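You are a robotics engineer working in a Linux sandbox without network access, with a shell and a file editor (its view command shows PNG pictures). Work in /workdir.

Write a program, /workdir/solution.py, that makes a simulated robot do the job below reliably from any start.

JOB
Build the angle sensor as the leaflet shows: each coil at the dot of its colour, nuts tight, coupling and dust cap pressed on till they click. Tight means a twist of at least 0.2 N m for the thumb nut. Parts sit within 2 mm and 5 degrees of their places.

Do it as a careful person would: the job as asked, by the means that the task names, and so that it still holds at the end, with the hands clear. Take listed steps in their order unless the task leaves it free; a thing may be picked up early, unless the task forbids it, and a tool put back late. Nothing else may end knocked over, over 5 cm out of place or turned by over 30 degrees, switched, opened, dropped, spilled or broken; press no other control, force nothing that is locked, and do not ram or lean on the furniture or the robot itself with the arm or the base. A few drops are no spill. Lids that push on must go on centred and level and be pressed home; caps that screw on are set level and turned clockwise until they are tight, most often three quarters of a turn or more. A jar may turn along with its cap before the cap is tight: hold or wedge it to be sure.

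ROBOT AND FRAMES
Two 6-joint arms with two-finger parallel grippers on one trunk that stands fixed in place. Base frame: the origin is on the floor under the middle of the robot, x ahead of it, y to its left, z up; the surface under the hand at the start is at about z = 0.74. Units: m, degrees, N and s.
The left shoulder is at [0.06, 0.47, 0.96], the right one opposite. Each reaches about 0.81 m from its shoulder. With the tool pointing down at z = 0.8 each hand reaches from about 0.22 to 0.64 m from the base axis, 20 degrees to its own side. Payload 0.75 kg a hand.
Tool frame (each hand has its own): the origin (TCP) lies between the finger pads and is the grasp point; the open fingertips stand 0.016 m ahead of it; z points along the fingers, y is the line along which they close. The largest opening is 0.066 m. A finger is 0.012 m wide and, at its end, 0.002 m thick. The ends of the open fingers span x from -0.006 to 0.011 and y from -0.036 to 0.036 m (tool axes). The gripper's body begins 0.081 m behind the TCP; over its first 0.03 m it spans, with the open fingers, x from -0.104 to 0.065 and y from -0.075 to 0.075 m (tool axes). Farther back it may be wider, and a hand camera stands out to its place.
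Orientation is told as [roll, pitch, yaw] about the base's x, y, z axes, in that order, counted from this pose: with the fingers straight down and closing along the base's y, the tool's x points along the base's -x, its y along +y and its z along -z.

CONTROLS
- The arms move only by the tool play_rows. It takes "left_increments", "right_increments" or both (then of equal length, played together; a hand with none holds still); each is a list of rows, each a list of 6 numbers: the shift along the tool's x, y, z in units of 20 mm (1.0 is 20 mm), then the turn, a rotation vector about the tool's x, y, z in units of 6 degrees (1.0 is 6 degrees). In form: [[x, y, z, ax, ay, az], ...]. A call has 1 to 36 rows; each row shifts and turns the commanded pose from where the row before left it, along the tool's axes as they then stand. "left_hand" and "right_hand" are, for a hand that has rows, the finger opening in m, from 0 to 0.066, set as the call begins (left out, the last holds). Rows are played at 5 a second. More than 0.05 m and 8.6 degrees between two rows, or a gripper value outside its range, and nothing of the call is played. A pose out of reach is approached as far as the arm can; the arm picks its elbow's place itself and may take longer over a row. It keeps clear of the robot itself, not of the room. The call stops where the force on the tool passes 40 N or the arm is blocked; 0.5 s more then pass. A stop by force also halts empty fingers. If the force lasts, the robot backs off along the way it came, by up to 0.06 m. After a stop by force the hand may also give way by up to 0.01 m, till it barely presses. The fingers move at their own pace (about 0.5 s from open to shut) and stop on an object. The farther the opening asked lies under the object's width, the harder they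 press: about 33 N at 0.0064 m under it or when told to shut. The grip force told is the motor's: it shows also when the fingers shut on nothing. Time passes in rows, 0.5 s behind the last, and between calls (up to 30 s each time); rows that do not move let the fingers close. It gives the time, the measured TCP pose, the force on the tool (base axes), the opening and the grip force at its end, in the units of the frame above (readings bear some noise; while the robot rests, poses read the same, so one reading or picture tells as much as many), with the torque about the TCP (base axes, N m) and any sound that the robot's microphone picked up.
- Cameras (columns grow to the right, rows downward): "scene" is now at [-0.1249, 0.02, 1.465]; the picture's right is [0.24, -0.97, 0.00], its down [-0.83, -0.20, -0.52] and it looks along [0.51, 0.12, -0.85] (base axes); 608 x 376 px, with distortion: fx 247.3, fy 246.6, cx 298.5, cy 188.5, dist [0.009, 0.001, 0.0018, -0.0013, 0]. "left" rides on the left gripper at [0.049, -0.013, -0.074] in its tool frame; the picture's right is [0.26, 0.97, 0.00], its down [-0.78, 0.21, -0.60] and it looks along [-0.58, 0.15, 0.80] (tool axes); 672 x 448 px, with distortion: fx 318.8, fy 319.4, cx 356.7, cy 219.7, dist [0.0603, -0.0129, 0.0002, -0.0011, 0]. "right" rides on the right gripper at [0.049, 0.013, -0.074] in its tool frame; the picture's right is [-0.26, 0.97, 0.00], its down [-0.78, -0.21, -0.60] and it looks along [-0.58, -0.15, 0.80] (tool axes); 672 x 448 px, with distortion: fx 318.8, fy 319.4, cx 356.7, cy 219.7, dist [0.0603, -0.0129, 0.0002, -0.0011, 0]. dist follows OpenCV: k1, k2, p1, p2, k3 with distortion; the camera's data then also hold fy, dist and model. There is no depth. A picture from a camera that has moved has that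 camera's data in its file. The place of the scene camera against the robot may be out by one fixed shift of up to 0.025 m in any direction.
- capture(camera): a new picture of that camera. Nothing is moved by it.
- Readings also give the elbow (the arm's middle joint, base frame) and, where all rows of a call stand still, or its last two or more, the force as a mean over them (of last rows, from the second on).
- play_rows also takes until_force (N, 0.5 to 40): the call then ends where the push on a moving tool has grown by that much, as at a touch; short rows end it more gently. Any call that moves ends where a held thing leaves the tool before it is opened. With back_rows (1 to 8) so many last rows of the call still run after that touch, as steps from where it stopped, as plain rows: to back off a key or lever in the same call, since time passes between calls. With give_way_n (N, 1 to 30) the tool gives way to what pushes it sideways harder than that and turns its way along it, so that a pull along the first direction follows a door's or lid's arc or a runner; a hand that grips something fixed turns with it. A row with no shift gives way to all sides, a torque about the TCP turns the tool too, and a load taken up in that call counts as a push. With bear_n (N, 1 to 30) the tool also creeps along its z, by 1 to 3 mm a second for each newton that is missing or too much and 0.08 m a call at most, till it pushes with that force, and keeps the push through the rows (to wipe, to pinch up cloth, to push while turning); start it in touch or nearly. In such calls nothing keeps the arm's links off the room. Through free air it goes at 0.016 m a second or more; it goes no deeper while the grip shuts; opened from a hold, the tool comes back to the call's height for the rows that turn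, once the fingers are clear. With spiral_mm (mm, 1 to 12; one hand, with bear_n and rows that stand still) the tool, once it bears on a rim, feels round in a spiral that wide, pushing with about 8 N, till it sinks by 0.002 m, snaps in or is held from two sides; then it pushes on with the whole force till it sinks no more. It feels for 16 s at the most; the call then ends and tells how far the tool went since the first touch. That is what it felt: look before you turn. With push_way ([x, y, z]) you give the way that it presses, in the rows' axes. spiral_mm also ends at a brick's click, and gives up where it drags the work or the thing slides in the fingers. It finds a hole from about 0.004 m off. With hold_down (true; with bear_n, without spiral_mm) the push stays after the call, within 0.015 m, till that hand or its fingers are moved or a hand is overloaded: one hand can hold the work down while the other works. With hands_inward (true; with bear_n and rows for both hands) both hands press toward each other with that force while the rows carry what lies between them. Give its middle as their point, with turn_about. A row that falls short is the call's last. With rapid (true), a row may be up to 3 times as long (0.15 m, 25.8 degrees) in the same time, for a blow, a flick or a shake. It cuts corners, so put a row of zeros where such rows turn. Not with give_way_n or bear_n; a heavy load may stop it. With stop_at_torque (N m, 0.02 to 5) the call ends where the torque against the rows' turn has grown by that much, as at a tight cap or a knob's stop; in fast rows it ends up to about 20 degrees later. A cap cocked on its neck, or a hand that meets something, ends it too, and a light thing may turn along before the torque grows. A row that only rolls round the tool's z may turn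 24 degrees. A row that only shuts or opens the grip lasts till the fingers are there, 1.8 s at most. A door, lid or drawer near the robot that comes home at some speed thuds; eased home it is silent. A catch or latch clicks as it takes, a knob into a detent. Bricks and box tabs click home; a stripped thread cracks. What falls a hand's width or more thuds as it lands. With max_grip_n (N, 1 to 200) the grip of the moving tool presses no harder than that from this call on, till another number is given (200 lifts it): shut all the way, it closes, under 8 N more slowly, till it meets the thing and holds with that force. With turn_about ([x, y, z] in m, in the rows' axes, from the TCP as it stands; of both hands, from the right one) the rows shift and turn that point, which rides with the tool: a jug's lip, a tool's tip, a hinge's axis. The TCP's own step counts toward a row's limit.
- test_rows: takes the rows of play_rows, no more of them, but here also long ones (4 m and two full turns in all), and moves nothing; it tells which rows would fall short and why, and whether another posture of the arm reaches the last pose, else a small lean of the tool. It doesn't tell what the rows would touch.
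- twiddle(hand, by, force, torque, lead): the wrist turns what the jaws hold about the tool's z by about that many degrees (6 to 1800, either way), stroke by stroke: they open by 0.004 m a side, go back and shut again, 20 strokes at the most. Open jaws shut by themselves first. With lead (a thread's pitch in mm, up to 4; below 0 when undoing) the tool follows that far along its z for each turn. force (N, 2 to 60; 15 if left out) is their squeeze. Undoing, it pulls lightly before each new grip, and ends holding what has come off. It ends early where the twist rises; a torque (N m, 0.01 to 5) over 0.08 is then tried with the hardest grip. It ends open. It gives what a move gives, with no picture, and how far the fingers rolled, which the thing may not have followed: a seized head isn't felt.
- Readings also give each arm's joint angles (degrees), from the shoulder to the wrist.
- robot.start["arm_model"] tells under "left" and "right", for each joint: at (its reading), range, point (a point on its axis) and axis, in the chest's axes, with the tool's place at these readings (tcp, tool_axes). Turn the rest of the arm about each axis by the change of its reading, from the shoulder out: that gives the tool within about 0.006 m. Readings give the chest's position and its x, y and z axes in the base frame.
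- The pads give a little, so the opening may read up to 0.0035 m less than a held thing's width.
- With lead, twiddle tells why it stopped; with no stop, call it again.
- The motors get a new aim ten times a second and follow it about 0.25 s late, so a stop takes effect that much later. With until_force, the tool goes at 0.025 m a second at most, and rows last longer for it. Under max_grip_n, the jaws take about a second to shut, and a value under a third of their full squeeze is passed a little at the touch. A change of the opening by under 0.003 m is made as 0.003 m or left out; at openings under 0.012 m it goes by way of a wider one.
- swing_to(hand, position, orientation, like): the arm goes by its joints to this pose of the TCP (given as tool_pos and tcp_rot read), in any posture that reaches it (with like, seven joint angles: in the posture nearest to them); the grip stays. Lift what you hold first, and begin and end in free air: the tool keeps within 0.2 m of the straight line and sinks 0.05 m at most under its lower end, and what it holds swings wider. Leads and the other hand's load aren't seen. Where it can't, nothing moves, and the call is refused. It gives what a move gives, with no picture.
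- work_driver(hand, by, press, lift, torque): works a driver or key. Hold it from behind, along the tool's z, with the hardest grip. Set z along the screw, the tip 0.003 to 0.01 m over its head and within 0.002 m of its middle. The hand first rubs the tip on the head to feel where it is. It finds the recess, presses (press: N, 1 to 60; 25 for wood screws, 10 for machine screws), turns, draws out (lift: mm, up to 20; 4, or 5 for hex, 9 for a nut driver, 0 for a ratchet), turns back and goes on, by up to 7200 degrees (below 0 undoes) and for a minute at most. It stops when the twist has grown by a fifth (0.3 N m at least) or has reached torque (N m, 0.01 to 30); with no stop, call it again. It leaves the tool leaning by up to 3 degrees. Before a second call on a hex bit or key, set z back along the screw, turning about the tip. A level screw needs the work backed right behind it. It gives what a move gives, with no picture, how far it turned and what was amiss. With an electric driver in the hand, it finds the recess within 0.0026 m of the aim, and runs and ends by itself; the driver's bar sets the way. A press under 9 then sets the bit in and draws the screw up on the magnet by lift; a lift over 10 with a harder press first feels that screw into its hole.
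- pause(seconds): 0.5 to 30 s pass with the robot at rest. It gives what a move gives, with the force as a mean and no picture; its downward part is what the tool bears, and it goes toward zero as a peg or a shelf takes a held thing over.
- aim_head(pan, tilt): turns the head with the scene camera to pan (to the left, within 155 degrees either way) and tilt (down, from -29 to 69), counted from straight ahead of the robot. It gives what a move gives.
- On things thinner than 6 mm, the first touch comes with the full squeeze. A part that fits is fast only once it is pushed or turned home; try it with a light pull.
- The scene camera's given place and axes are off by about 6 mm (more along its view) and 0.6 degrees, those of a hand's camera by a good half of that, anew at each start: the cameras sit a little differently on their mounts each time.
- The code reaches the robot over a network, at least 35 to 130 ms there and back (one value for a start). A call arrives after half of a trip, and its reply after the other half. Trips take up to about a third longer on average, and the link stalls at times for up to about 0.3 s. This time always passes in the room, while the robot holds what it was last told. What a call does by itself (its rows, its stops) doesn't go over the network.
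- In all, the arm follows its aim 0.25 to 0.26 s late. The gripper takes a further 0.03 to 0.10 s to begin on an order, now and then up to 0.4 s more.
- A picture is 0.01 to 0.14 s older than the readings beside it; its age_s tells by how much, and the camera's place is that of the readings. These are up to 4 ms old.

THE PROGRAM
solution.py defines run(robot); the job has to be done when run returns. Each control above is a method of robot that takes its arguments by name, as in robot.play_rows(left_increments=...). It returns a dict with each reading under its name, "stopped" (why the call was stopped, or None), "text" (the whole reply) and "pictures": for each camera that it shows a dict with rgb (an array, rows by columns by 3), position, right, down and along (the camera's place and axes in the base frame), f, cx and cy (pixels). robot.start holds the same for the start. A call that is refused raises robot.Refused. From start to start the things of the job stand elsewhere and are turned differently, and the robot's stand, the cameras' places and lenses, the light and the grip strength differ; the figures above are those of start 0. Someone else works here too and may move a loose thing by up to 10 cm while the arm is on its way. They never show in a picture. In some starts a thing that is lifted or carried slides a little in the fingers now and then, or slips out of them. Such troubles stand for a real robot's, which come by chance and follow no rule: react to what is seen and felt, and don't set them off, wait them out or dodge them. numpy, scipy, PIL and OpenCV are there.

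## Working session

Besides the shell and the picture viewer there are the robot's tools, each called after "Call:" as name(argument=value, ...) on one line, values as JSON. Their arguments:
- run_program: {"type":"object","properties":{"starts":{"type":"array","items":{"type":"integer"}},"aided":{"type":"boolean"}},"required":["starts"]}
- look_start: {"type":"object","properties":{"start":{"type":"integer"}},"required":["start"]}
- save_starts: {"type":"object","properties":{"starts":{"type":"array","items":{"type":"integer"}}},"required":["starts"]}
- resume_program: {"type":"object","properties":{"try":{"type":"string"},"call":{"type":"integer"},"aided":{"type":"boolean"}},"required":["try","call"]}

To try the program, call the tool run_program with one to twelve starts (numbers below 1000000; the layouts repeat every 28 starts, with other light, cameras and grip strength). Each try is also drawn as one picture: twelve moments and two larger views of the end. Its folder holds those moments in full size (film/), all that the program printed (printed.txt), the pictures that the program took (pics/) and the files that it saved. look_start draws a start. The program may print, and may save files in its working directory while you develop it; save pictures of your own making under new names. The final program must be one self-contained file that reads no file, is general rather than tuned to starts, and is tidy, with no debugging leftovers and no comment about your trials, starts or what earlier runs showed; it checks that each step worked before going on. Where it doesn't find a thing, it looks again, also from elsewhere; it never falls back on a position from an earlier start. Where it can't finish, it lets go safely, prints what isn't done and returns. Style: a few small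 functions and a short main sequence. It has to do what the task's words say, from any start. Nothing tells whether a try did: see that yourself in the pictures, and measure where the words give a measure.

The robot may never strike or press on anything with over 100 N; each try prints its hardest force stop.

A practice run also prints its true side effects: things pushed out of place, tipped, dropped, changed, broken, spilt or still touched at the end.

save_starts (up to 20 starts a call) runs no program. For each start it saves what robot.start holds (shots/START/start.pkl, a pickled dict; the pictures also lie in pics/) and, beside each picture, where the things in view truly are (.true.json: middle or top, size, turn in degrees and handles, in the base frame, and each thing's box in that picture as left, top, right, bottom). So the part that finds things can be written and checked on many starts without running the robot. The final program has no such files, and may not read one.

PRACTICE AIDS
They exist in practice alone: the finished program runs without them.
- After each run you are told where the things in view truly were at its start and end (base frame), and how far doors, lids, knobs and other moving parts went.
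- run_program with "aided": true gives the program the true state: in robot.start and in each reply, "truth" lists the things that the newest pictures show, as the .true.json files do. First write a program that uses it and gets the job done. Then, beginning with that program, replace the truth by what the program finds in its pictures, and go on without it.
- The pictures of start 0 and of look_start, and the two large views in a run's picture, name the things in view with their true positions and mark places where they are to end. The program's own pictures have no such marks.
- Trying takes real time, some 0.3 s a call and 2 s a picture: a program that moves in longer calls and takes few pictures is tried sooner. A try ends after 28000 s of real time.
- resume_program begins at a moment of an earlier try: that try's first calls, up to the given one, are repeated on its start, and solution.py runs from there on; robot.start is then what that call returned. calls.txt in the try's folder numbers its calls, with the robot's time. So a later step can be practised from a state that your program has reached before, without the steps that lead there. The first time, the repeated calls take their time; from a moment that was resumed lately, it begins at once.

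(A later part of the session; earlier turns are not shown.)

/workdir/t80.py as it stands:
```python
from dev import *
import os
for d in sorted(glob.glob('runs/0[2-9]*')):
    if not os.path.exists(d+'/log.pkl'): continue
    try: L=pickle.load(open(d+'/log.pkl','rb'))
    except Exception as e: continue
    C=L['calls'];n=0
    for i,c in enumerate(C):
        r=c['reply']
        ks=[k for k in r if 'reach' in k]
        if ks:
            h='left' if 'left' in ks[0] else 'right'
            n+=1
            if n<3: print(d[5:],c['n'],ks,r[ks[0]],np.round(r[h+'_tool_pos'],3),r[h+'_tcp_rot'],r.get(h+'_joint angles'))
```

Call:
run_program(starts=[133,135,129,141], aided=true)

```text
start 133: the program ran to its end; ended at 444 s after 248 calls; force stops 0; side effects: none; picture: runs/074_start133/film.png
truly, at the start (base frame, m): coil middle [0.331, 0.346, 0.759], turned -87.0 degrees; coil middle [0.257, 0.515, 0.753], turned 6.0 degrees; coil middle [0.25, 0.227, 0.753], turned -42.0 degrees; coil middle [0.323, 0.296, 0.759], turned 39.0 degrees; coil middle [0.263, 0.385, 0.759], turned 8.0 degrees; coil middle [0.445, 0.298, 0.753], turned -18.0 degrees; ball bearing middle [0.475, 0.504, 0.745], turned -5.0 degrees; ball bearing middle [0.432, -0.216, 0.745], turned 177.0 degrees; magnet shaft middle [0.534, 0.48, 0.779], turned 2.0 degrees; spacer middle [0.522, 0.324, 0.765], turned -18.0 degrees; spacer middle [0.329, 0.229, 0.746], turned 171.0 degrees; spacer middle [0.402, 0.329, 0.746], turned 90.0 degrees; round circuit board middle [0.337, -0.295, 0.759], turned 161.0 degrees; end plate middle [0.609, -0.19, 0.751], turned 31.0 degrees; thumb nut middle [0.251, 0.144, 0.747], turned 58.0 degrees; thumb nut middle [0.282, 0.06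, 0.747], turned -94.0 degrees
truly, at the end (base frame, m): coil middle [0.331, 0.346, 0.759], turned -87.0 degrees; coil middle [0.257, 0.515, 0.753], turned 6.0 degrees; coil middle [0.25, 0.227, 0.753], turned -42.0 degrees; coil middle [0.298, 0.313, 0.759], turned 36.0 degrees; coil middle [0.263, 0.385, 0.759], turned 8.0 degrees; coil middle [0.445, 0.298, 0.753], turned -18.0 degrees; ball bearing middle [0.475, 0.504, 0.745], turned -5.0 degrees; ball bearing middle [0.432, -0.216, 0.745], turned 177.0 degrees; magnet shaft middle [0.534, 0.48, 0.779], turned 2.0 degrees; spacer middle [0.522, 0.324, 0.765], turned -18.0 degrees; spacer middle [0.303, -0.037, 0.746], turned -150.0 degrees; spacer middle [0.26, -0.026, 0.746], turned -44.0 degrees; round circuit board middle [0.337, -0.295, 0.759], turned 161.0 degrees; end plate middle [0.609, -0.19, 0.751], turned 31.0 degrees; thumb nut middle [0.251, 0.144, 0.747], turned 58.0 degrees; thumb nut middle [0.282, 0.06, 0.747], turned -94.0 degrees

start 135: the program ran to its end; ended at 443 s after 275 calls; force stops 0; side effects: none; picture: runs/074_start135/film.png
truly, at the start (base frame, m): coil middle [0.499, 0.324, 0.752], turned 85.0 degrees; coil middle [0.443, 0.487, 0.753], turned -151.0 degrees; coil middle [0.354, 0.184, 0.753], turned 54.0 degrees; coil middle [0.43, 0.254, 0.759], turned 165.0 degrees; coil middle [0.366, 0.236, 0.759], turned 169.0 degrees; coil middle [0.403, 0.338, 0.759], turned 144.0 degrees; ball bearing middle [0.532, 0.374, 0.745], turned -35.0 degrees; ball bearing middle [0.342, -0.128, 0.745], turned 175.0 degrees; magnet shaft middle [0.451, 0.185, 0.779], turned 52.0 degrees; spacer middle [0.669, 0.303, 0.746], turned 93.0 degrees;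 spacer middle [0.66, 0.089, 0.759], turned -48.0 degrees; spacer middle [0.543, 0.196, 0.759], turned -16.0 degrees; round circuit board middle [0.39, -0.286, 0.763], turned 110.0 degrees; end plate middle [0.685, -0.29, 0.751], turned -37.0 degrees; thumb nut middle [0.337, 0.089, 0.747], turned -82.0 degrees; thumb nut middle [0.329, -0.045, 0.747], turned -28.0 degrees
truly, at the end (base frame, m): coil middle [0.395, -0.033, 0.752], turned 114.0 degrees; coil middle [0.443, 0.487, 0.753], turned -151.0 degrees; coil middle [0.354, 0.184, 0.753], turned 54.0 degrees; coil middle [0.43, 0.254, 0.759], turned 165.0 degrees; coil middle [0.366, 0.236, 0.759], turned 169.0 degrees; coil middle [0.403, 0.338, 0.759], turned 144.0 degrees; ball bearing middle [0.532, 0.374, 0.745], turned -35.0 degrees; ball bearing middle [0.342, -0.128, 0.745], turned 175.0 degrees; magnet shaft middle [0.451, 0.185, 0.779], turned 52.0 degrees; spacer middle [0.398, 0.119, 0.746], turned 78.0 degrees; spacer middle [0.66, 0.089, 0.759], turned -48.0 degrees; spacer middle [0.543, 0.196, 0.759], turned -16.0 degrees; round circuit board middle [0.39, -0.286, 0.763], turned 110.0 degrees; end plate middle [0.685, -0.29, 0.751], turned -37.0 degrees; thumb nut middle [0.337, 0.089, 0.747], turned -82.0 degrees; thumb nut middle [0.329, -0.045, 0.747], turned -28.0 degrees

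start 129: the program ran to its end; ended at 615 s after 353 calls; force stops 0; side effects: none; picture: runs/074_start129/film.png
truly, at the start (base frame, m): coil middle [0.395, 0.325, 0.752], turned 84.0 degrees; coil middle [0.329, 0.29, 0.759], turned -167.0 degrees; coil middle [0.252, 0.238, 0.756], turned 107.0 degrees; coil middle [0.287, 0.169, 0.753], turned -170.0 degrees; coil middle [0.223, 0.349, 0.753], turned 14.0 degrees; coil middle [0.302, 0.424, 0.753], turned 65.0 degrees; ball bearing middle [0.437, 0.218, 0.745], turned 99.0 degrees; ball bearing middle [0.549, -0.051, 0.745], turned -133.0 degrees; magnet shaft middle [0.469, 0.421, 0.779], turned -5.0 degrees; spacer middle [0.581, 0.197, 0.759], turned 179.0 degrees; spacer middle [0.561, 0.053, 0.759], turned -9.0 degrees; spacer middle [0.597, 0.411, 0.759], turned -148.0 degrees; round circuit board middle [0.322, -0.241, 0.763], turned 138.0 degrees; end plate middle [0.53, -0.269, 0.751], turned 106.0 degrees; thumb nut middle [0.239, 0.166, 0.747], turned -149.0 degrees; thumb nut middle [0.278, 0.095, 0.747], turned 64.0 degrees
truly, at the end (base frame, m): coil middle [0.246, -0.108, 0.752], turned -69.0 degrees; coil middle [0.329, 0.29, 0.759], turned -167.0 degrees; coil middle [0.252, 0.238, 0.756], turned 107.0 degrees; coil middle [0.287, 0.169, 0.753], turned -170.0 degrees; coil middle [0.223, 0.349, 0.753], turned 14.0 degrees; coil middle [0.302, 0.424, 0.753], turned 65.0 degrees; ball bearing middle [0.437, 0.218, 0.745], turned 99.0 degrees; ball bearing middle [0.549, -0.051, 0.745], turned -133.0 degrees; magnet shaft middle [0.469, 0.421, 0.779], turned -5.0 degrees; spacer middle [0.581, 0.197, 0.759], turned 179.0 degrees; spacer middle [0.561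, 0.053, 0.759], turned -9.0 degrees; spacer middle [0.597, 0.411, 0.759], turned -148.0 degrees; round circuit board middle [0.322, -0.241, 0.763], turned 138.0 degrees; end plate middle [0.53, -0.269, 0.751], turned 106.0 degrees; thumb nut middle [0.239, 0.166, 0.747], turned -149.0 degrees; thumb nut middle [0.278, 0.095, 0.747], turned 64.0 degrees

start 141: the program ran to its end; ended at 537 s after 287 calls; force stops 0; side effects: none; picture: runs/074_start141/film.png
truly, at the start (base frame, m): coil middle [0.369, 0.243, 0.759], turned -94.0 degrees; coil middle [0.464, 0.355, 0.753], turned 166.0 degrees; coil middle [0.313, 0.199, 0.759], turned -102.0 degrees; coil middle [0.474, 0.162, 0.753], turned 158.0 degrees; coil middle [0.312, 0.278, 0.759], turned 95.0 degrees; coil middle [0.296, 0.423, 0.753], turned 149.0 degrees; ball bearing middle [0.224, 0.002, 0.745], turned 36.0 degrees; ball bearing middle [0.456, -0.387, 0.745], turned 57.0 degrees; magnet shaft middle [0.437, 0.312, 0.759], turned 94.0 degrees; spacer middle [0.397, 0.156, 0.759], turned 80.0 degrees; spacer middle [0.545, 0.126, 0.759], turned 67.0 degrees; spacer middle [0.629, 0.275, 0.759], turned 45.0 degrees; round circuit board middle [0.325, -0.333, 0.763], turned -150.0 degrees; end plate middle [0.517, -0.258, 0.751], turned -91.0 degrees; thumb nut middle [0.295, 0.107, 0.747], turned -100.0 degrees; thumb nut middle [0.292, 0.004, 0.747], turned -148.0 degrees
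truly, at the end (base frame, m): coil middle [0.369, 0.243, 0.759], turned -94.0 degrees; coil middle [0.464, 0.355, 0.753], turned 166.0 degrees; coil middle [0.313, 0.199, 0.759], turned -102.0 degrees; coil middle [0.474, 0.162, 0.753], turned 158.0 degrees; coil middle [0.312, 0.278, 0.759], turned 95.0 degrees; coil middle [0.296, 0.423, 0.753], turned 149.0 degrees; ball bearing middle [0.224, 0.002, 0.745], turned 36.0 degrees; ball bearing middle [0.456, -0.387, 0.745], turned 57.0 degrees; magnet shaft middle [0.279, -0.16, 0.759], turned 93.0 degrees; spacer middle [0.397, 0.156, 0.759], turned 80.0 degrees; spacer middle [0.545, 0.126, 0.759], turned 67.0 degrees; spacer middle [0.629, 0.275, 0.759], turned 45.0 degrees; round circuit board middle [0.325, -0.333, 0.763], turned -150.0 degrees; end plate middle [0.517, -0.258, 0.751], turned -91.0 degrees; thumb nut middle [0.295, 0.107, 0.747], turned -100.0 degrees; thumb nut middle [0.292, 0.004, 0.747], turned -148.0 degrees
```

```bash
cd /workdir && for d in runs/074_*; do echo $d; grep "haul\|RESULT\|!!\|STOP" $d/notes.txt | cut -d' ' -f2- | tr '\n' ' ' | sed 's/haul \([0-9]\)/\n\1/g' | sed 's/\.[0-9]\([],]\)/\1/g' | cut -c1-140; echo; done
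```

```text
runs/074_start129
haul -0.16 left 45 15 hauled 22.9 RESULT red coil [399,327,751] [249,-108,752] [250,-106,757] haul -0.21 right 50 81 RESULT red coil [250,-1
0.26 right 30 37 hauled 33.4 RESULT red coil [250,-108,753] [249,-108,752] [246,-115,753] 
0.25 right 34 51 hauled 34.2 RESULT red coil [246,-115,753] [249,-108,752] [246,-107,753] 
0.13 right 45 50 hauled 34.2 RESULT red coil [246,-107,753] [348,-102,752] [345,-95,754] haul -0.06 left 50 33 hauled 22.9 RESULT red coil [
6.1 left 0 68 hauled 25.9 RESULT red coil [321,-19,754] [252,-114,752] [252,-117,754] 
0.06 right 29 77 hauled 25.9 STOP right hand out of reach,approached as far as the arm can !! the arm met something on its way 
0.21 left 30 74 hauled 25.9 RESULT red coil [348,-102,752] [348,-102,752] [350,-107,753] haul -0.07 left 45 86 hauled 26.0 RESULT red coil [
0.18 right 30 30 hauled 22.8 RESULT red coil [279,-129,753] [246,-108,752] [250,-110,753] haul -0.22 right 50 87 hauled 25.9 STOP stopped in
1.96 right 4 67 hauled 25.9 STOP right hand out of reach,approached as far as the arm can !! the arm met something on its way 
0.11 right 35 23 RESULT red coil [252,-114,752] [250,-106,751] [249,-107,753] haul -0.22 right 50 75 hauled 25.9 RESULT red coil [249,-107,7

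runs/074_start133

0.14 left 35 28 hauled 12.5 RESULT spacer [402,334,747] [255,-30,747] [255,-30,746] 
0.39 right 9 44 hauled 12.5 RESULT spacer [255,-30,746] [255,-30,747] [332,233,749] 
10.81 left 0 79 hauled 37.9 RESULT spacer [332,233,749] [318,-42,747] [318,-49,747] 
403.42 left 29 72 RESULT spacer [583,184,748] [583,184,748] [586,284,747] 
403.43 left 24 79 RESULT spacer [586,284,747] [586,284,747] [588,355,748] 
403.15 left 50 66 RESULT spacer [588,355,748] [588,355,748] [303,290,760] 
0.2 right 39 19 hauled 12.5 RESULT spacer [318,-49,747] [243,33,747] [246,38,747] 
0.4 right 9 71 hauled 39.4 RESULT spacer [246,38,747] [315,-48,747] [316,-51,749] haul -0.03 left 39 79 hauled 37.7 RESULT spacer [316,-51,7
88.12 right 15 67 RESULT spacer [242,33,746] [242,33,746] [242,33,746] 
0.42 right 45 55 hauled 12.5 RESULT spacer [242,33,746] [318,-45,747] [591,82,748] 
403.19 left 50 86 RESULT spacer [591,82,748] [591,82,748] [590,207,761] 

runs/074_start135

0.18 left 39 38 hauled 31.7 RESULT red coil [506,321,752] [393,-27,752] [392,-32,753] haul -0.25 left 50 8 hauled 23.4 RESULT red coil [392,
0.07 left 35 11 hauled 12.5 RESULT spacer [675,300,748] [399,117,747] [397,-29,751] 
0.31 left 15 11 RESULT spacer [567,190,747] [567,190,747] [797,198,752] haul inf left 50 71 RESULT spacer [797,198,752] [797,198,752] [763,6
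0.13 right 45 42 hauled 34.2 RESULT red coil [347,10,751] [396,-42,752] [396,-36,751] haul inf left 50 50 RESULT spacer [805,271,749] [805,2

runs/074_start141

0.03 left 14 24 hauled 41.6 RESULT magnet shaft [443,307,761] [294,-156,759] [292,-164,757] 
1.4 right 4 73 hauled 22.7 RESULT magnet shaft [292,-164,757] [294,-156,759] [179,-126,758] 
403.18 left 50 80 RESULT magnet shaft [179,-126,758] [179,-126,758] [298,-157,757] 
0.01 right 24 8 hauled 38.3 RESULT magnet shaft [298,-157,757] [393,-177,759] [396,-174,758] haul -0.26 right 50 12 hauled 37.0 RESULT magne
0.05 right 20 8 hauled 38.3 RESULT magnet shaft [286,-146,757] [363,-177,759] [365,-176,758] 
11.03 right 4 77 hauled 38.3 RESULT magnet shaft [365,-176,758] [282,-162,759] [179,-224,759] 
403.11 right 50 55 RESULT magnet shaft [179,-224,759] [179,-224,759] [247,-164,758] haul -0.05 right 29 42 RESULT magnet shaft [247,-164,758
403.12 left 50 71 RESULT magnet shaft [180,-23,759] [180,-23,759] [257,172,756] 
0.12 left 4 25 hauled 0.0 RESULT magnet shaft [257,172,756] [390,-180,759] [214,-294,759] 
403.14 right 49 73 RESULT magnet shaft [214,-294,759] [214,-294,759] [217,-21,758] 
403.12 left 50 21 RESULT magnet shaft [217,-21,758] [217,-21,758] [182,123,759] 
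403.14 right 50 52 RESULT magnet shaft [182,123,759] [182,123,759] [257,178,756] 
54.15 left 35 82 RESULT magnet shaft [257,178,756] [257,178,756] [258,177,758] 
41.69 left 20 50 RESULT magnet shaft [258,177,758] [258,177,758] [182,139,759] 
403.14 left 50 52 RESULT magnet shaft [182,139,759] [182,139,759] [510,305,759] 
29.75 left 4 79 RESULT magnet shaft [510,305,759] [510,305,759] [301,420,756] 
```

```bash
cd /workdir && grep "found magnet\|loose" runs/074_start141/notes.txt; grep "found spacer\|loose" runs/074_start133/notes.txt; echo; grep "found spacer\|loose" runs/074_start135/notes.txt; grep -B3 STOP runs/074_start129/notes.txt | cut -c1-120; python t80.py | tail -2
```

```text
86 found magnet shaft 0.51 [443.1,307.9,761.4] 89
89 loose 0.49 0 [-0.1,-0.4,-0.6,-0.1,0.5,1.7]
107 found magnet shaft 0.49 [292.6,-164.2,757.7] 91
109 loose 0.47 0 [-0.4,-0.8,0.2,-0.1,-1.9,0.5]
128 found magnet shaft 0.64 [179.1,-126.7,758.9] 89
133 found magnet shaft 0.57 [298.0,-157.1,757.9] 89
136 loose 0.5 0 [-0.2,1.0,0.6,-0.8,1.1,-0.8]
152 found magnet shaft 0.79 [396.4,-174.5,758.2] 89
154 loose 0.77 0 [-0.6,-0.9,1.1,-0.8,0.4,1.3]
172 found magnet shaft 0.53 [286.6,-146.3,757.7] 91
175 loose 0.51 0 [0.1,-0.5,3.1,-0.2,0.3,1.0]
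193 found magnet shaft 0.7 [365.8,-176.4,758.9] 90
195 loose 0.57 0 [-0.2,0.3,0.3,0.0,0.8,0.8]
213 found magnet shaft 0.72 [179.8,-224.1,759.6] 86
217 found magnet shaft 0.54 [247.4,-164.7,758.7] 88
219 loose 0.34 0 [-0.8,0.7,-0.8,-0.1,0.8,0.4]
225 found magnet shaft 0.62 [179.2,-201.4,759.0] 87
230 found magnet shaft 0.45 [180.6,-23.2,759.3] 88
234 found magnet shaft 0.49 [257.5,172.8,756.9] 96
236 loose 0.41 0 [-0.6,1.7,1.8,0.0,-2.3,0.2]
256 found magnet shaft 0.44 [214.7,-294.8,759.1] 89
260 found magnet shaft 0.7 [217.3,-21.1,758.8] 93
265 found magnet shaft 0.5 [182.5,123.1,759.7] 86
269 found magnet shaft 0.51 [257.7,178.0,756.8] 97
274 found magnet shaft 0.4 [258.1,177.5,758.1] 95
279 found magnet shaft 0.53 [182.3,139.5,759.4] 86
283 found magnet shaft 0.57 [510.6,305.9,759.8] 86
86 found spacer 0.96 [521.9,330.7,765.3] 0
86 found spacer 0.69 [402.9,334.0,747.5] 86
86 found spacer 0.46 [583.4,184.0,748.0] 93
89 loose 0.74 0 [0.0,0.4,-0.6,0.2,2.5,0.1]
105 found spacer 0.89 [255.8,-30.8,746.7] 88
108 loose 0.74 0 [-1.2,3.1,0.0,0.1,2.1,-0.6]
126 found spacer 0.72 [332.6,233.9,749.4] 79
129 loose 0.81 0 [-0.6,-1.9,-2.6,-3.4,0.5,-0.8]
146 found spacer 0.83 [318.6,-49.3,747.0] 87
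150 found spacer 0.6 [586.8,284.8,747.8] 93
154 found spacer 0.51 [588.4,355.8,748.9] 90
158 found spacer 0.5 [303.5,290.0,760.6] 5
162 loose 0.76 0 [-2.0,3.5,0.4,0.4,2.0,-1.8]
183 found spacer 0.78 [246.6,38.9,747.4] 85
186 loose 0.9 0 [0.5,1.7,-0.4,-3.2,-1.1,1.1]
202 found spacer 0.74 [316.2,-51.1,749.0] 80
204 loose 0.83 0 [-1.1,-0.1,-1.9,-0.1,6.1,-2.0]
220 found spacer 0.86 [242.9,33.8,746.9] 87
224 found spacer 0.9 [242.6,33.9,746.3] 90
227 loose 0.73 0 [-0.6,1.6,-0.1,0.0,0.1,1.5]
244 found spacer 0.63 [591.9,82.2,748.2] 90
248 found spacer 0.58 [590.4,207.4,761.9] 7

84 found spacer 0.93 [664.8,86.7,760.7] 0
84 found spacer 0.93 [548.1,193.6,760.0] 0
84 found spacer 0.58 [675.0,300.5,748.7] 81
87 loose 0.65 0 [0.8,-0.5,-1.0,0.0,-1.9,0.2]
104 loose 0.73 0 [-1.9,-1.6,-2.4,-0.2,0.7,-1.1]
124 loose 0.73 0 [-2.9,0.6,0.4,-0.2,0.0,-1.4]
144 loose 0.72 0 [-1.6,-1.7,-0.1,-0.5,4.5,2.0]
161 found spacer 0.97 [567.8,190.7,747.2] 89
163 loose 0.28 0 [-3.8,-2.6,-0.2,0.1,0.6,17.0]
171 found spacer 0.51 [797.1,198.6,752.7] 86
179 found spacer 0.44 [763.8,62.6,754.2] 89
182 loose 0.69 0 [-1.1,0.2,0.1,-0.0,0.4,-1.3]
204 found spacer 0.8 [805.3,271.5,749.9] 77
207 loose 0.64 0 [0.8,1.5,-0.4,0.1,1.6,-0.5]
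230 found spacer 0.47 [794.7,157.7,748.9] 95
232 loose 0.67 0 [-0.9,-0.2,-1.8,0.2,-0.5,-0.8]
252 loose 0.62 0 [0.4,-0.5,-2.2,0.0,1.5,-0.9]
271 found spacer 0.54 [779.7,60.7,747.3] 93
275 found spacer 0.64 [788.8,190.3,762.3] 5
216 hauled 25.9
217 travel 1 1 -3.0
219 held 0.37 73 [-1.1,0.3,2.5,-1.9,50.0,3.1]
221 STOP right hand out of reach,approached as far as the arm can
--
292 travel 1 1 -3.0
294 loose 0.64 0 [0.5,-0.7,-1.7,0.2,-0.3,-0.3]
297 hauled 25.9
298 STOP stopped in row 6 (right hand): the held thing left the tool; the commanded pose is now the measured one
--
312 hauled 25.9
313 travel 1 1 -3.0
315 held 0.39 97 [-2.1,-0.3,-5.1,-1.1,51.9,0.8]
316 STOP right hand out of reach,approached as far as the arm can
074_start129 221 ['right hand out of reach, approached as far as the arm can'] row 1 (row 1: joint 2 at its end (1 is at the shoulder); short by 0.008 m and 1.0 degrees) [ 0.34 -0.1   0.81] [4.9, -48.4, -98.4] [60.8, 70.1, 0.0, 32.0, -23.6, 120.8, 152.8]
074_start129 316 ['right hand out of reach, approached as far as the arm can'] row 5 (row 5: the arm can't take that pose from this posture; short by 0.009 m and 5.0 degrees) [ 0.24 -0.12  0.79] [-2.4, -26.1, 76.8] [60.6, 19.5, 0.0, 129.3, 41.1, 7.2, -55.4]
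```

```bash
cd /workdir && ls && wc -l src/*.py && cat src/h_hand.py
```

```text
both.sh
cams7.pkl
cams7b.pkl
dev.py
ed.py
exp
final.py
final_v1.py
lint.py
mk.sh
mont.py
nt.sh
pics
pm.py
runs
shots
show.py
sm.sh
solution.py
src
src_old1
src_old2
src_old3
src_old4
src_old5
src_old6
src_old7
start0
sub.py
t1.py
t10.py
t11.py
t12.py
t13.py
t14.py
t15.py
t16.py
t17.py
t18.py
t19.py
t2.py
t20.py
t21.py
t22.py
t23.py
t24.py
t25.py
t26.py
t27.py
t3.py
t30.py
t31.py
t32.py
t33.py
t34.py
t35.py
t36.py
t4.py
t40.py
t41.py
t42.py
t43.py
t44.py
t45.py
t46.py
t47.py
t48.py
t49.py
t5.py
t50.py
t51.py
t52.py
t53.py
t54.py
t55.py
t56.py
t57.py
t58.py
t59.py
t6.py
t60.py
t61.py
t62.py
t63.py
t64.py
t65.py
t66.py
t67.py
t68.py
t69.py
t7.py
t70.py
t71.py
t72.py
t73.py
t74.py
t75.py
t76.py
t77.py
t78.py
t79.py
t8.py
t80.py
t81.py
t82.py
t83.py
t84.py
t85.py
t86.py
t87.py
t9.py
v
    90 src/a_geom.py
   261 src/b_vis.py
   247 src/c_arm.py
    74 src/d_models.py
   302 src/e_bench.py
   247 src/f_survey.py
   247 src/g_plan.py
   276 src/h_hand.py
   519 src/i_build.py
  2263 total


# ---------------------------------------------------------------- taking parts up and setting them down

class Grip:
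    """A part in a hand; hold is the tool's pose in the part's frame."""

    def __init__(self, arm, part, hold):
        self.arm, self.part, self.hold = arm, part, hold

    @property
    def place(self):
        return self.arm.tool @ inv(self.hold)

    def on_tool(self, points):
        return carry(inv(self.hold), points)

    def look(self, others=()):
        """Sees how the part truly sits; it swivels most easily about the line between the fingers."""
        view = self.arm.look()
        tool, kind = view.camera @ inv(self.arm.mount), self.part.kind
        guess = tool @ inv(self.hold)
        pivot = carry(guess, kind.grip)
        spread = spread_of([2, 0.6, 2], [1.5, 6, 2], tool[:3, :3], guess[:3, 3] - pivot)
        best = Fit(guess, 0.0, 0, None)
        for swivel in (0, 12, -12, 25, -25, 45, -45):
            start = pose(pivot, turn(tool[:3, 1] * swivel * DEG)) @ pose(-pivot) @ guess
            fit = search_shape(view, kind.shape, start, spread, others, reach=18, reaches=(8, 6, 4, 3, 2, 2, 1.5))
            best = fit if fit.score > best.score + 0.05 * (swivel != 0) else best
            if best.score > 0.6 * kind.clarity:
                break
        log("held", view, self.arm, fit=best, kind=kind.name)
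        note_fit("held", best, inv(self.hold), inv(tool) @ best.pose)
        if best.score < 0.3:
            raise Mishap("the %s does not show between the fingers" % kind.name)
        self.hold, self.part.pose = inv(best.pose) @ tool, best.pose
        return view


def close_look(bench, view, part):
    """The pose of a loose part as a near picture shows it, or None if it is not there."""
    kind, others = part.kind, bench.things([part])
    lever = part.pose[:3, 3] - part.middle
    place = search_shape(view, kind.shape, part.pose, spread_of([3, 3, 2], [4, 4, 5], lever=lever), others, 16, 3, (6, 4, 3, 2, 2, 1.5)).pose
    score = agreement([view], kind, place, others)
    if score < SURE:
        floor = TABLE if not on_fixture(bench, part.middle) else kind.shape.lowest(part.pose)
        score, place = max((score + 0.05, place), recognise([view], kind, part.middle[:2], floor, others), key=lambda f: f[0])
    log("loose", view, None, fit=Fit(place, score, 0, None), kind=kind.name)
    note_fit("loose", Fit(place, score, 0, None), part.pose, place)
    if score < 0.4:
        return None
    if place[2, 2] > np.cos(3 * DEG) and abs(place[2, 3] - TABLE) < 2.5 * MM:
        upright = pose(np.r_[place[:2, 3], TABLE], rot_z(yaw_of(place)))
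        place = fit_shape([view], kind.shape, upright, spread_of([2, 2, 0.2], [0.3, 0.3, 3]), others, (4, 3, 2, 1.5)).pose
    return place


def approach(bench, move, opening):
    """Brings the hand near the part and looks at it; tells whether it lies as was thought."""
    part, arm = move.part, move.arm
    bench.make_way(arm)
    bench.travel(arm, backed(part.pose @ move.hold, 0.05), opening=opening)
    place = close_look(bench, arm.look(), part)
    if place is None:
        bench.parts.remove(part)
        bench.doubted.append((part.kind, part.middle))
        search(bench, part.middle)
        return False
    change = step_between(part.pose @ move.hold, place @ move.hold)
    part.pose = place
    return np.linalg.norm(change[:3]) < 5 * MM and np.linalg.norm(change[3:]) < 7 * DEG


def drag(arm, part, tip, way):
    """Hooks the shut fingertips into the part's bore and, if they sink in, draws it along this way of the tool."""
    tool, *way = (shifted(stop, part.middle + MM * UP - carry(way[0], tip)) for stop in way)
    arm.go(lifted(tool, 0.012))
    arm.settle(lifted(tool, 0.012), [tip], 1.2 * MM, 2 * MM)
    arm.follow([lifted(tool, 6 * MM), tool, arm.leaning(tool, 3 * MM)])
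    note("hooked", (carry(arm.tool, tip) - part.middle) / MM)
    if carry(arm.tool, tip)[2] < part.middle[2] + part.kind.height / 2:
        arm.follow([arm.leaning(stop, 3 * MM) for stop in way])
        note("dragged", (carry(arm.tool, tip) - part.middle) / MM)
        part.pose = shifted(part.pose, (carry(arm.tool, tip) - part.middle) * [1, 1, 0])
    arm.goal = arm.joints
    arm.go(lifted(arm.tool, 0.04), 6 * MM)


def drag_out(bench, part):
    """Drags a bearing that is hard to take to where that is easier."""
    for _ in range(2):
        flat = part in bench.parts and abs(part.pose[2, 2]) > 0.98 and not on_fixture(bench, part.middle)
        now = hardship(bench, part, stances(part)[0]) if flat else 0
        if now < 2.5:
            return
        poses = {arm: pressing_pose(bench, arm, part, part.middle + MM * UP, (0.0, 0.0), 0.5) for arm in bench.arms}
        arm = min(poses, key=lambda a: poses[a][0])
        cost, tool, tip = poses[arm]
        way, then = drag_way(bench, arm, part, tool, tip) if cost < np.clip(now, 6, AWKWARD) else (None, np.inf)
        note("drag", float(now), cost, arm.name, way is not None and (carry(way[-1], tip) - part.middle) / MM, float(then), int(np.arccos(-tool[2, 2]) / DEG))
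        if then > now - 0.7:
            return
        if approach(bench, Move(part, arm, inv(part.pose) @ tool, None), 0.0):
            drag(arm, part, tip, [tool, *way])


def mark_obstacle(bench, arm, clear_of):
    """Notes that something stands under the fingertips."""
    for way in (1, -1):
        tip = carry(arm.tool, [0.004, way * (arm.width / 2 + 0.002), 0.015])
        cells = (np.linalg.norm(CHART.xy - tip[:2], axis=-1) < 0.005) & ~footprint(clear_of, 0.001)
        bench.relief[cells] = np.maximum(bench.relief[cells], tip[2])


def close_on(bench, move):
    """Lowers the open fingers round the part and shuts them; a small round part is carried with a gentle grip."""
    part, arm, kind = move.part, move.arm, move.part.kind
    tool, pinch = part.pose @ move.hold, carry(inv(move.hold), [kind.grip])

    def miss():
        return np.linalg.norm(carry(arm.tool, pinch) - carry(tool, pinch))

    arm.go(backed(tool, 0.02), opening=kind.width + 2 * SLACK, max_grip_n=FIRM)
    arm.settle(backed(tool, 0.02), pinch, 1.2 * MM, 2 * MM)
    blocked = arm.move(tool, 5 * MM) or miss() > 6.5 * MM
    if not blocked:
        arm.learn()
        arm.settle(tool, pinch, 1.2 * MM, 1.0 * MM, 3)
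    if blocked or miss() > 3.5 * MM:
        mark_obstacle(bench, arm, part)
        raise Mishap("something is in the way of the fingers")
    arm.grip(0, max_grip_n=FIRM if kind.keyed or kind is SHAFT or on_fixture(bench, part.middle) else GENTLE)
    note("gripped", arm.width / MM, (carry(arm.tool, pinch) - carry(tool, pinch))[0] / MM, "q3", arm.joints[2] / DEG)
    if abs(arm.width + MM - kind.width) > 3 * MM:
        arm.grip(kind.width + 2 * SLACK)
        raise Mishap("the fingers did not close on the " + kind.name)
    held = inv(arm.tool) @ part.pose
    return Grip(arm, part, inv(shifted(held, carry(held, kind.grip) * [0, -1, 0])))


def threaded(bench, grip):
    """Whether the rods pass through the holes of the held part."""
    off = carry(inv(bench.base) @ grip.place, ROD_HOLES) - ROD_HOLES
    return grip.part.kind.keyed and np.linalg.norm(off[:, :2], axis=1).max() < 4 * MM and off[:, 2].max() < 0.054


def level_out(grip):
    """Raises the low side of the held board or plate, which jams on a rod while it is cocked."""
    arm, place = grip.arm, grip.place
    arm.goal = arm.joints
    arm.move(pose(np.r_[place[:2, 3], carry(place, ROD_HOLES)[:, 2].max()], rot_z(yaw_of(place))) @ grip.hold, 2 * MM)


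def take(bench, move):
    """Picks the part up and looks how it sits between the fingers; one that is on the rods or fast on the sensor is left there."""
    part, arm, astray = move.part, move.arm, on_fixture(bench, move.part.middle)
    grip = close_on(bench, move)
    bench.hold(grip)
    if astray and part.kind.keyed:
        level_out(grip)
    if threaded(bench, grip):
        grip.look(bench.things())
    elif astray and not part.kind.keyed and not arm.comes_free():
        release(bench)
    else:
        arm.go(lifted(arm.tool if astray else part.pose @ move.hold, bench.headroom(part.pose)))
        grip.look()
    return grip


def release(bench):
    """Opens the hand without disturbing what it holds, and backs off."""
    if bench.grip:
        arm, part, here = bench.grip.arm, bench.grip.part, bench.grip.arm.tool
        part.pose = bench.grip.place
        arm.relax()
        arm.grip(max(arm.width, part.kind.width) + 2 * SLACK)
        bench.grip = None
        bench.parts.append(part)
        arm.go(backed(here, 0.05))


def set_down(bench, grip, places):
    """Puts the held part on the mat, in the first of these poses that is easy, or else in the easiest."""
    arm, best = grip.arm, (AWKWARD, None)
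    for place in places:
        turns, costs = turns_about(bench, grip, place, LIFT)
        best = min(best, (costs.min(), turns[costs.argmin()]), key=lambda option: option[0])
        if best[0] < 3:
            break
    place = best[1]
    if place is None:
        raise Mishap("there is no place to put the %s down" % grip.part.kind.name)
    bench.travel(arm, lifted(place @ grip.hold, LIFT))
    with contextlib.suppress(Mishap):
        grip.look()
    tool, middle = place @ grip.hold, grip.on_tool([grip.part.shape.middle])
    arm.go(lifted(tool, 6 * MM))
    arm.settle(lifted(tool, 6 * MM), middle, 2 * MM, 1 * MM)
    arm.follow([lifted(tool, 3 * MM), tool, arm.leaning(tool, 1.5 * MM), arm.leaning(tool, 2.5 * MM)])
    release(bench)
    grip.part.pose = place


def haul_in(bench, part):
    """Pinches a lying part that no proper hold suits in whatever way it can be reached, and lays it on a free spot."""
    centre, wide = carry(part.pose, part.kind.paint[0][0].mean(0)) - 3 * MM * UP, min(part.kind.height + 0.018, OPEN)
    poses = {arm: pressing_pose(bench, arm, None, centre, (wide, wide), 0.5) for arm in bench.arms}
    arm = min(poses, key=lambda a: poses[a][0])
    cost, tool, tip = poses[arm]
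    note("haul", cost, arm.name, int(np.arccos(-tool[2, 2]) / DEG), int(np.arcsin(abs(tool[:3, 1] @ part.pose[:3, 2])) / DEG))
    if cost < AWKWARD and approach(bench, Move(part, arm, inv(part.pose) @ tool, None), wide):
        arm.go(tool, 5 * MM)
        arm.settle(tool, [tip], 1.5 * MM, MM, 3)
        arm.grip(0, max_grip_n=FIRM if part.kind is SHAFT else GENTLE)
        note("hauled", arm.width / MM)
        bench.hold(Grip(arm, part, inv(part.pose) @ arm.tool))
        arm.go(lifted(tool, LIFT))
        set_down(bench, bench.grip, [place for place in rests(bench, part, True) if place[2, 2] < 0.5])


def choose(bench, kind, goal, regrasp):
    """The next move for a part of this kind: one that is astray on the sensor comes first, then one it would shut in."""
    parts = [part for part in bench.parts if part.kind is kind]
    parts = [part for part in parts if on_fixture(bench, part.middle)] or parts
    for group in ([part for part in parts if len(parts) > 1 and shut_in(bench, part)], parts):
        move = group and plan(bench, group, goal(group[0]), regrasp)
        if move:
            return move
    return None


def fetch(bench, kind, goal):
    """Gets a part of this kind into a hand with a hold that suits the goal, regrasping on the mat as needed.
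    A bearing that already sticks in its seat is not lifted, as the sensor would come along."""
    regrasp, searches = REGRASP, 0
    for part in [part for part in bench.parts if part.kind is kind is BEARING]:
        drag_out(bench, part)
    for _ in range(12):
        move = choose(bench, kind, goal, regrasp)
        if move is None:
            if searches == 2:
                break
            for part in [part for part in bench.parts if part.kind is kind]:
                if abs(part.pose[2, 2]) < 0.5 and not on_fixture(bench, part.middle):
                    haul_in(bench, part)
            bench.parts = [part for part in bench.parts if part.kind is not kind]
            search(bench)
            searches += 1
        elif approach(bench, move, gape(kind)):
            if kind is BEARING and np.linalg.norm(move.part.middle[:2] - bench.base[:2, 3]) < 3 * MM:
                return Grip(move.arm, move.part, move.hold)
            grip = take(bench, move)
            if move.place is None or not bench.grip or threaded(bench, grip):
                return grip
            set_down(bench, grip, itertools.chain([move.place], rests(bench, move.part, move.place[2, 2] < 0.7)))
            regrasp += 0.5
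    raise Mishap("no %s was found that can be taken" % kind.name)


def recover(bench):
    """Gets the hands clear after a mishap; what is still held is put aside and what fell is looked for."""
    grip, spot = bench.grip, bench.grip and bench.grip.arm.tool[:3, 3]
    if grip and on_fixture(bench, spot) and (threaded(bench, grip) if grip.part.kind.keyed else not grip.arm.comes_free()):
        return release(bench)
    for arm in bench.arms:
        if arm.tool[2, 3] < BASE_TOP + 0.13:
            arm.relax()
            rising = [lifted(arm.tool, height) for height in np.arange(0.01, BASE_TOP + 0.14 - arm.tool[2, 3], 0.01)]
            arm.glide([tool for tool in rising if arm.room(tool) > -2 * DEG] or [arm.tool])
    if grip and grip.arm.width > 0.3 * grip.part.kind.width:
        set_down(bench, grip, rests(bench, grip.part, True))
    elif grip:
        bench.grip = None
        search(bench, spot)
```

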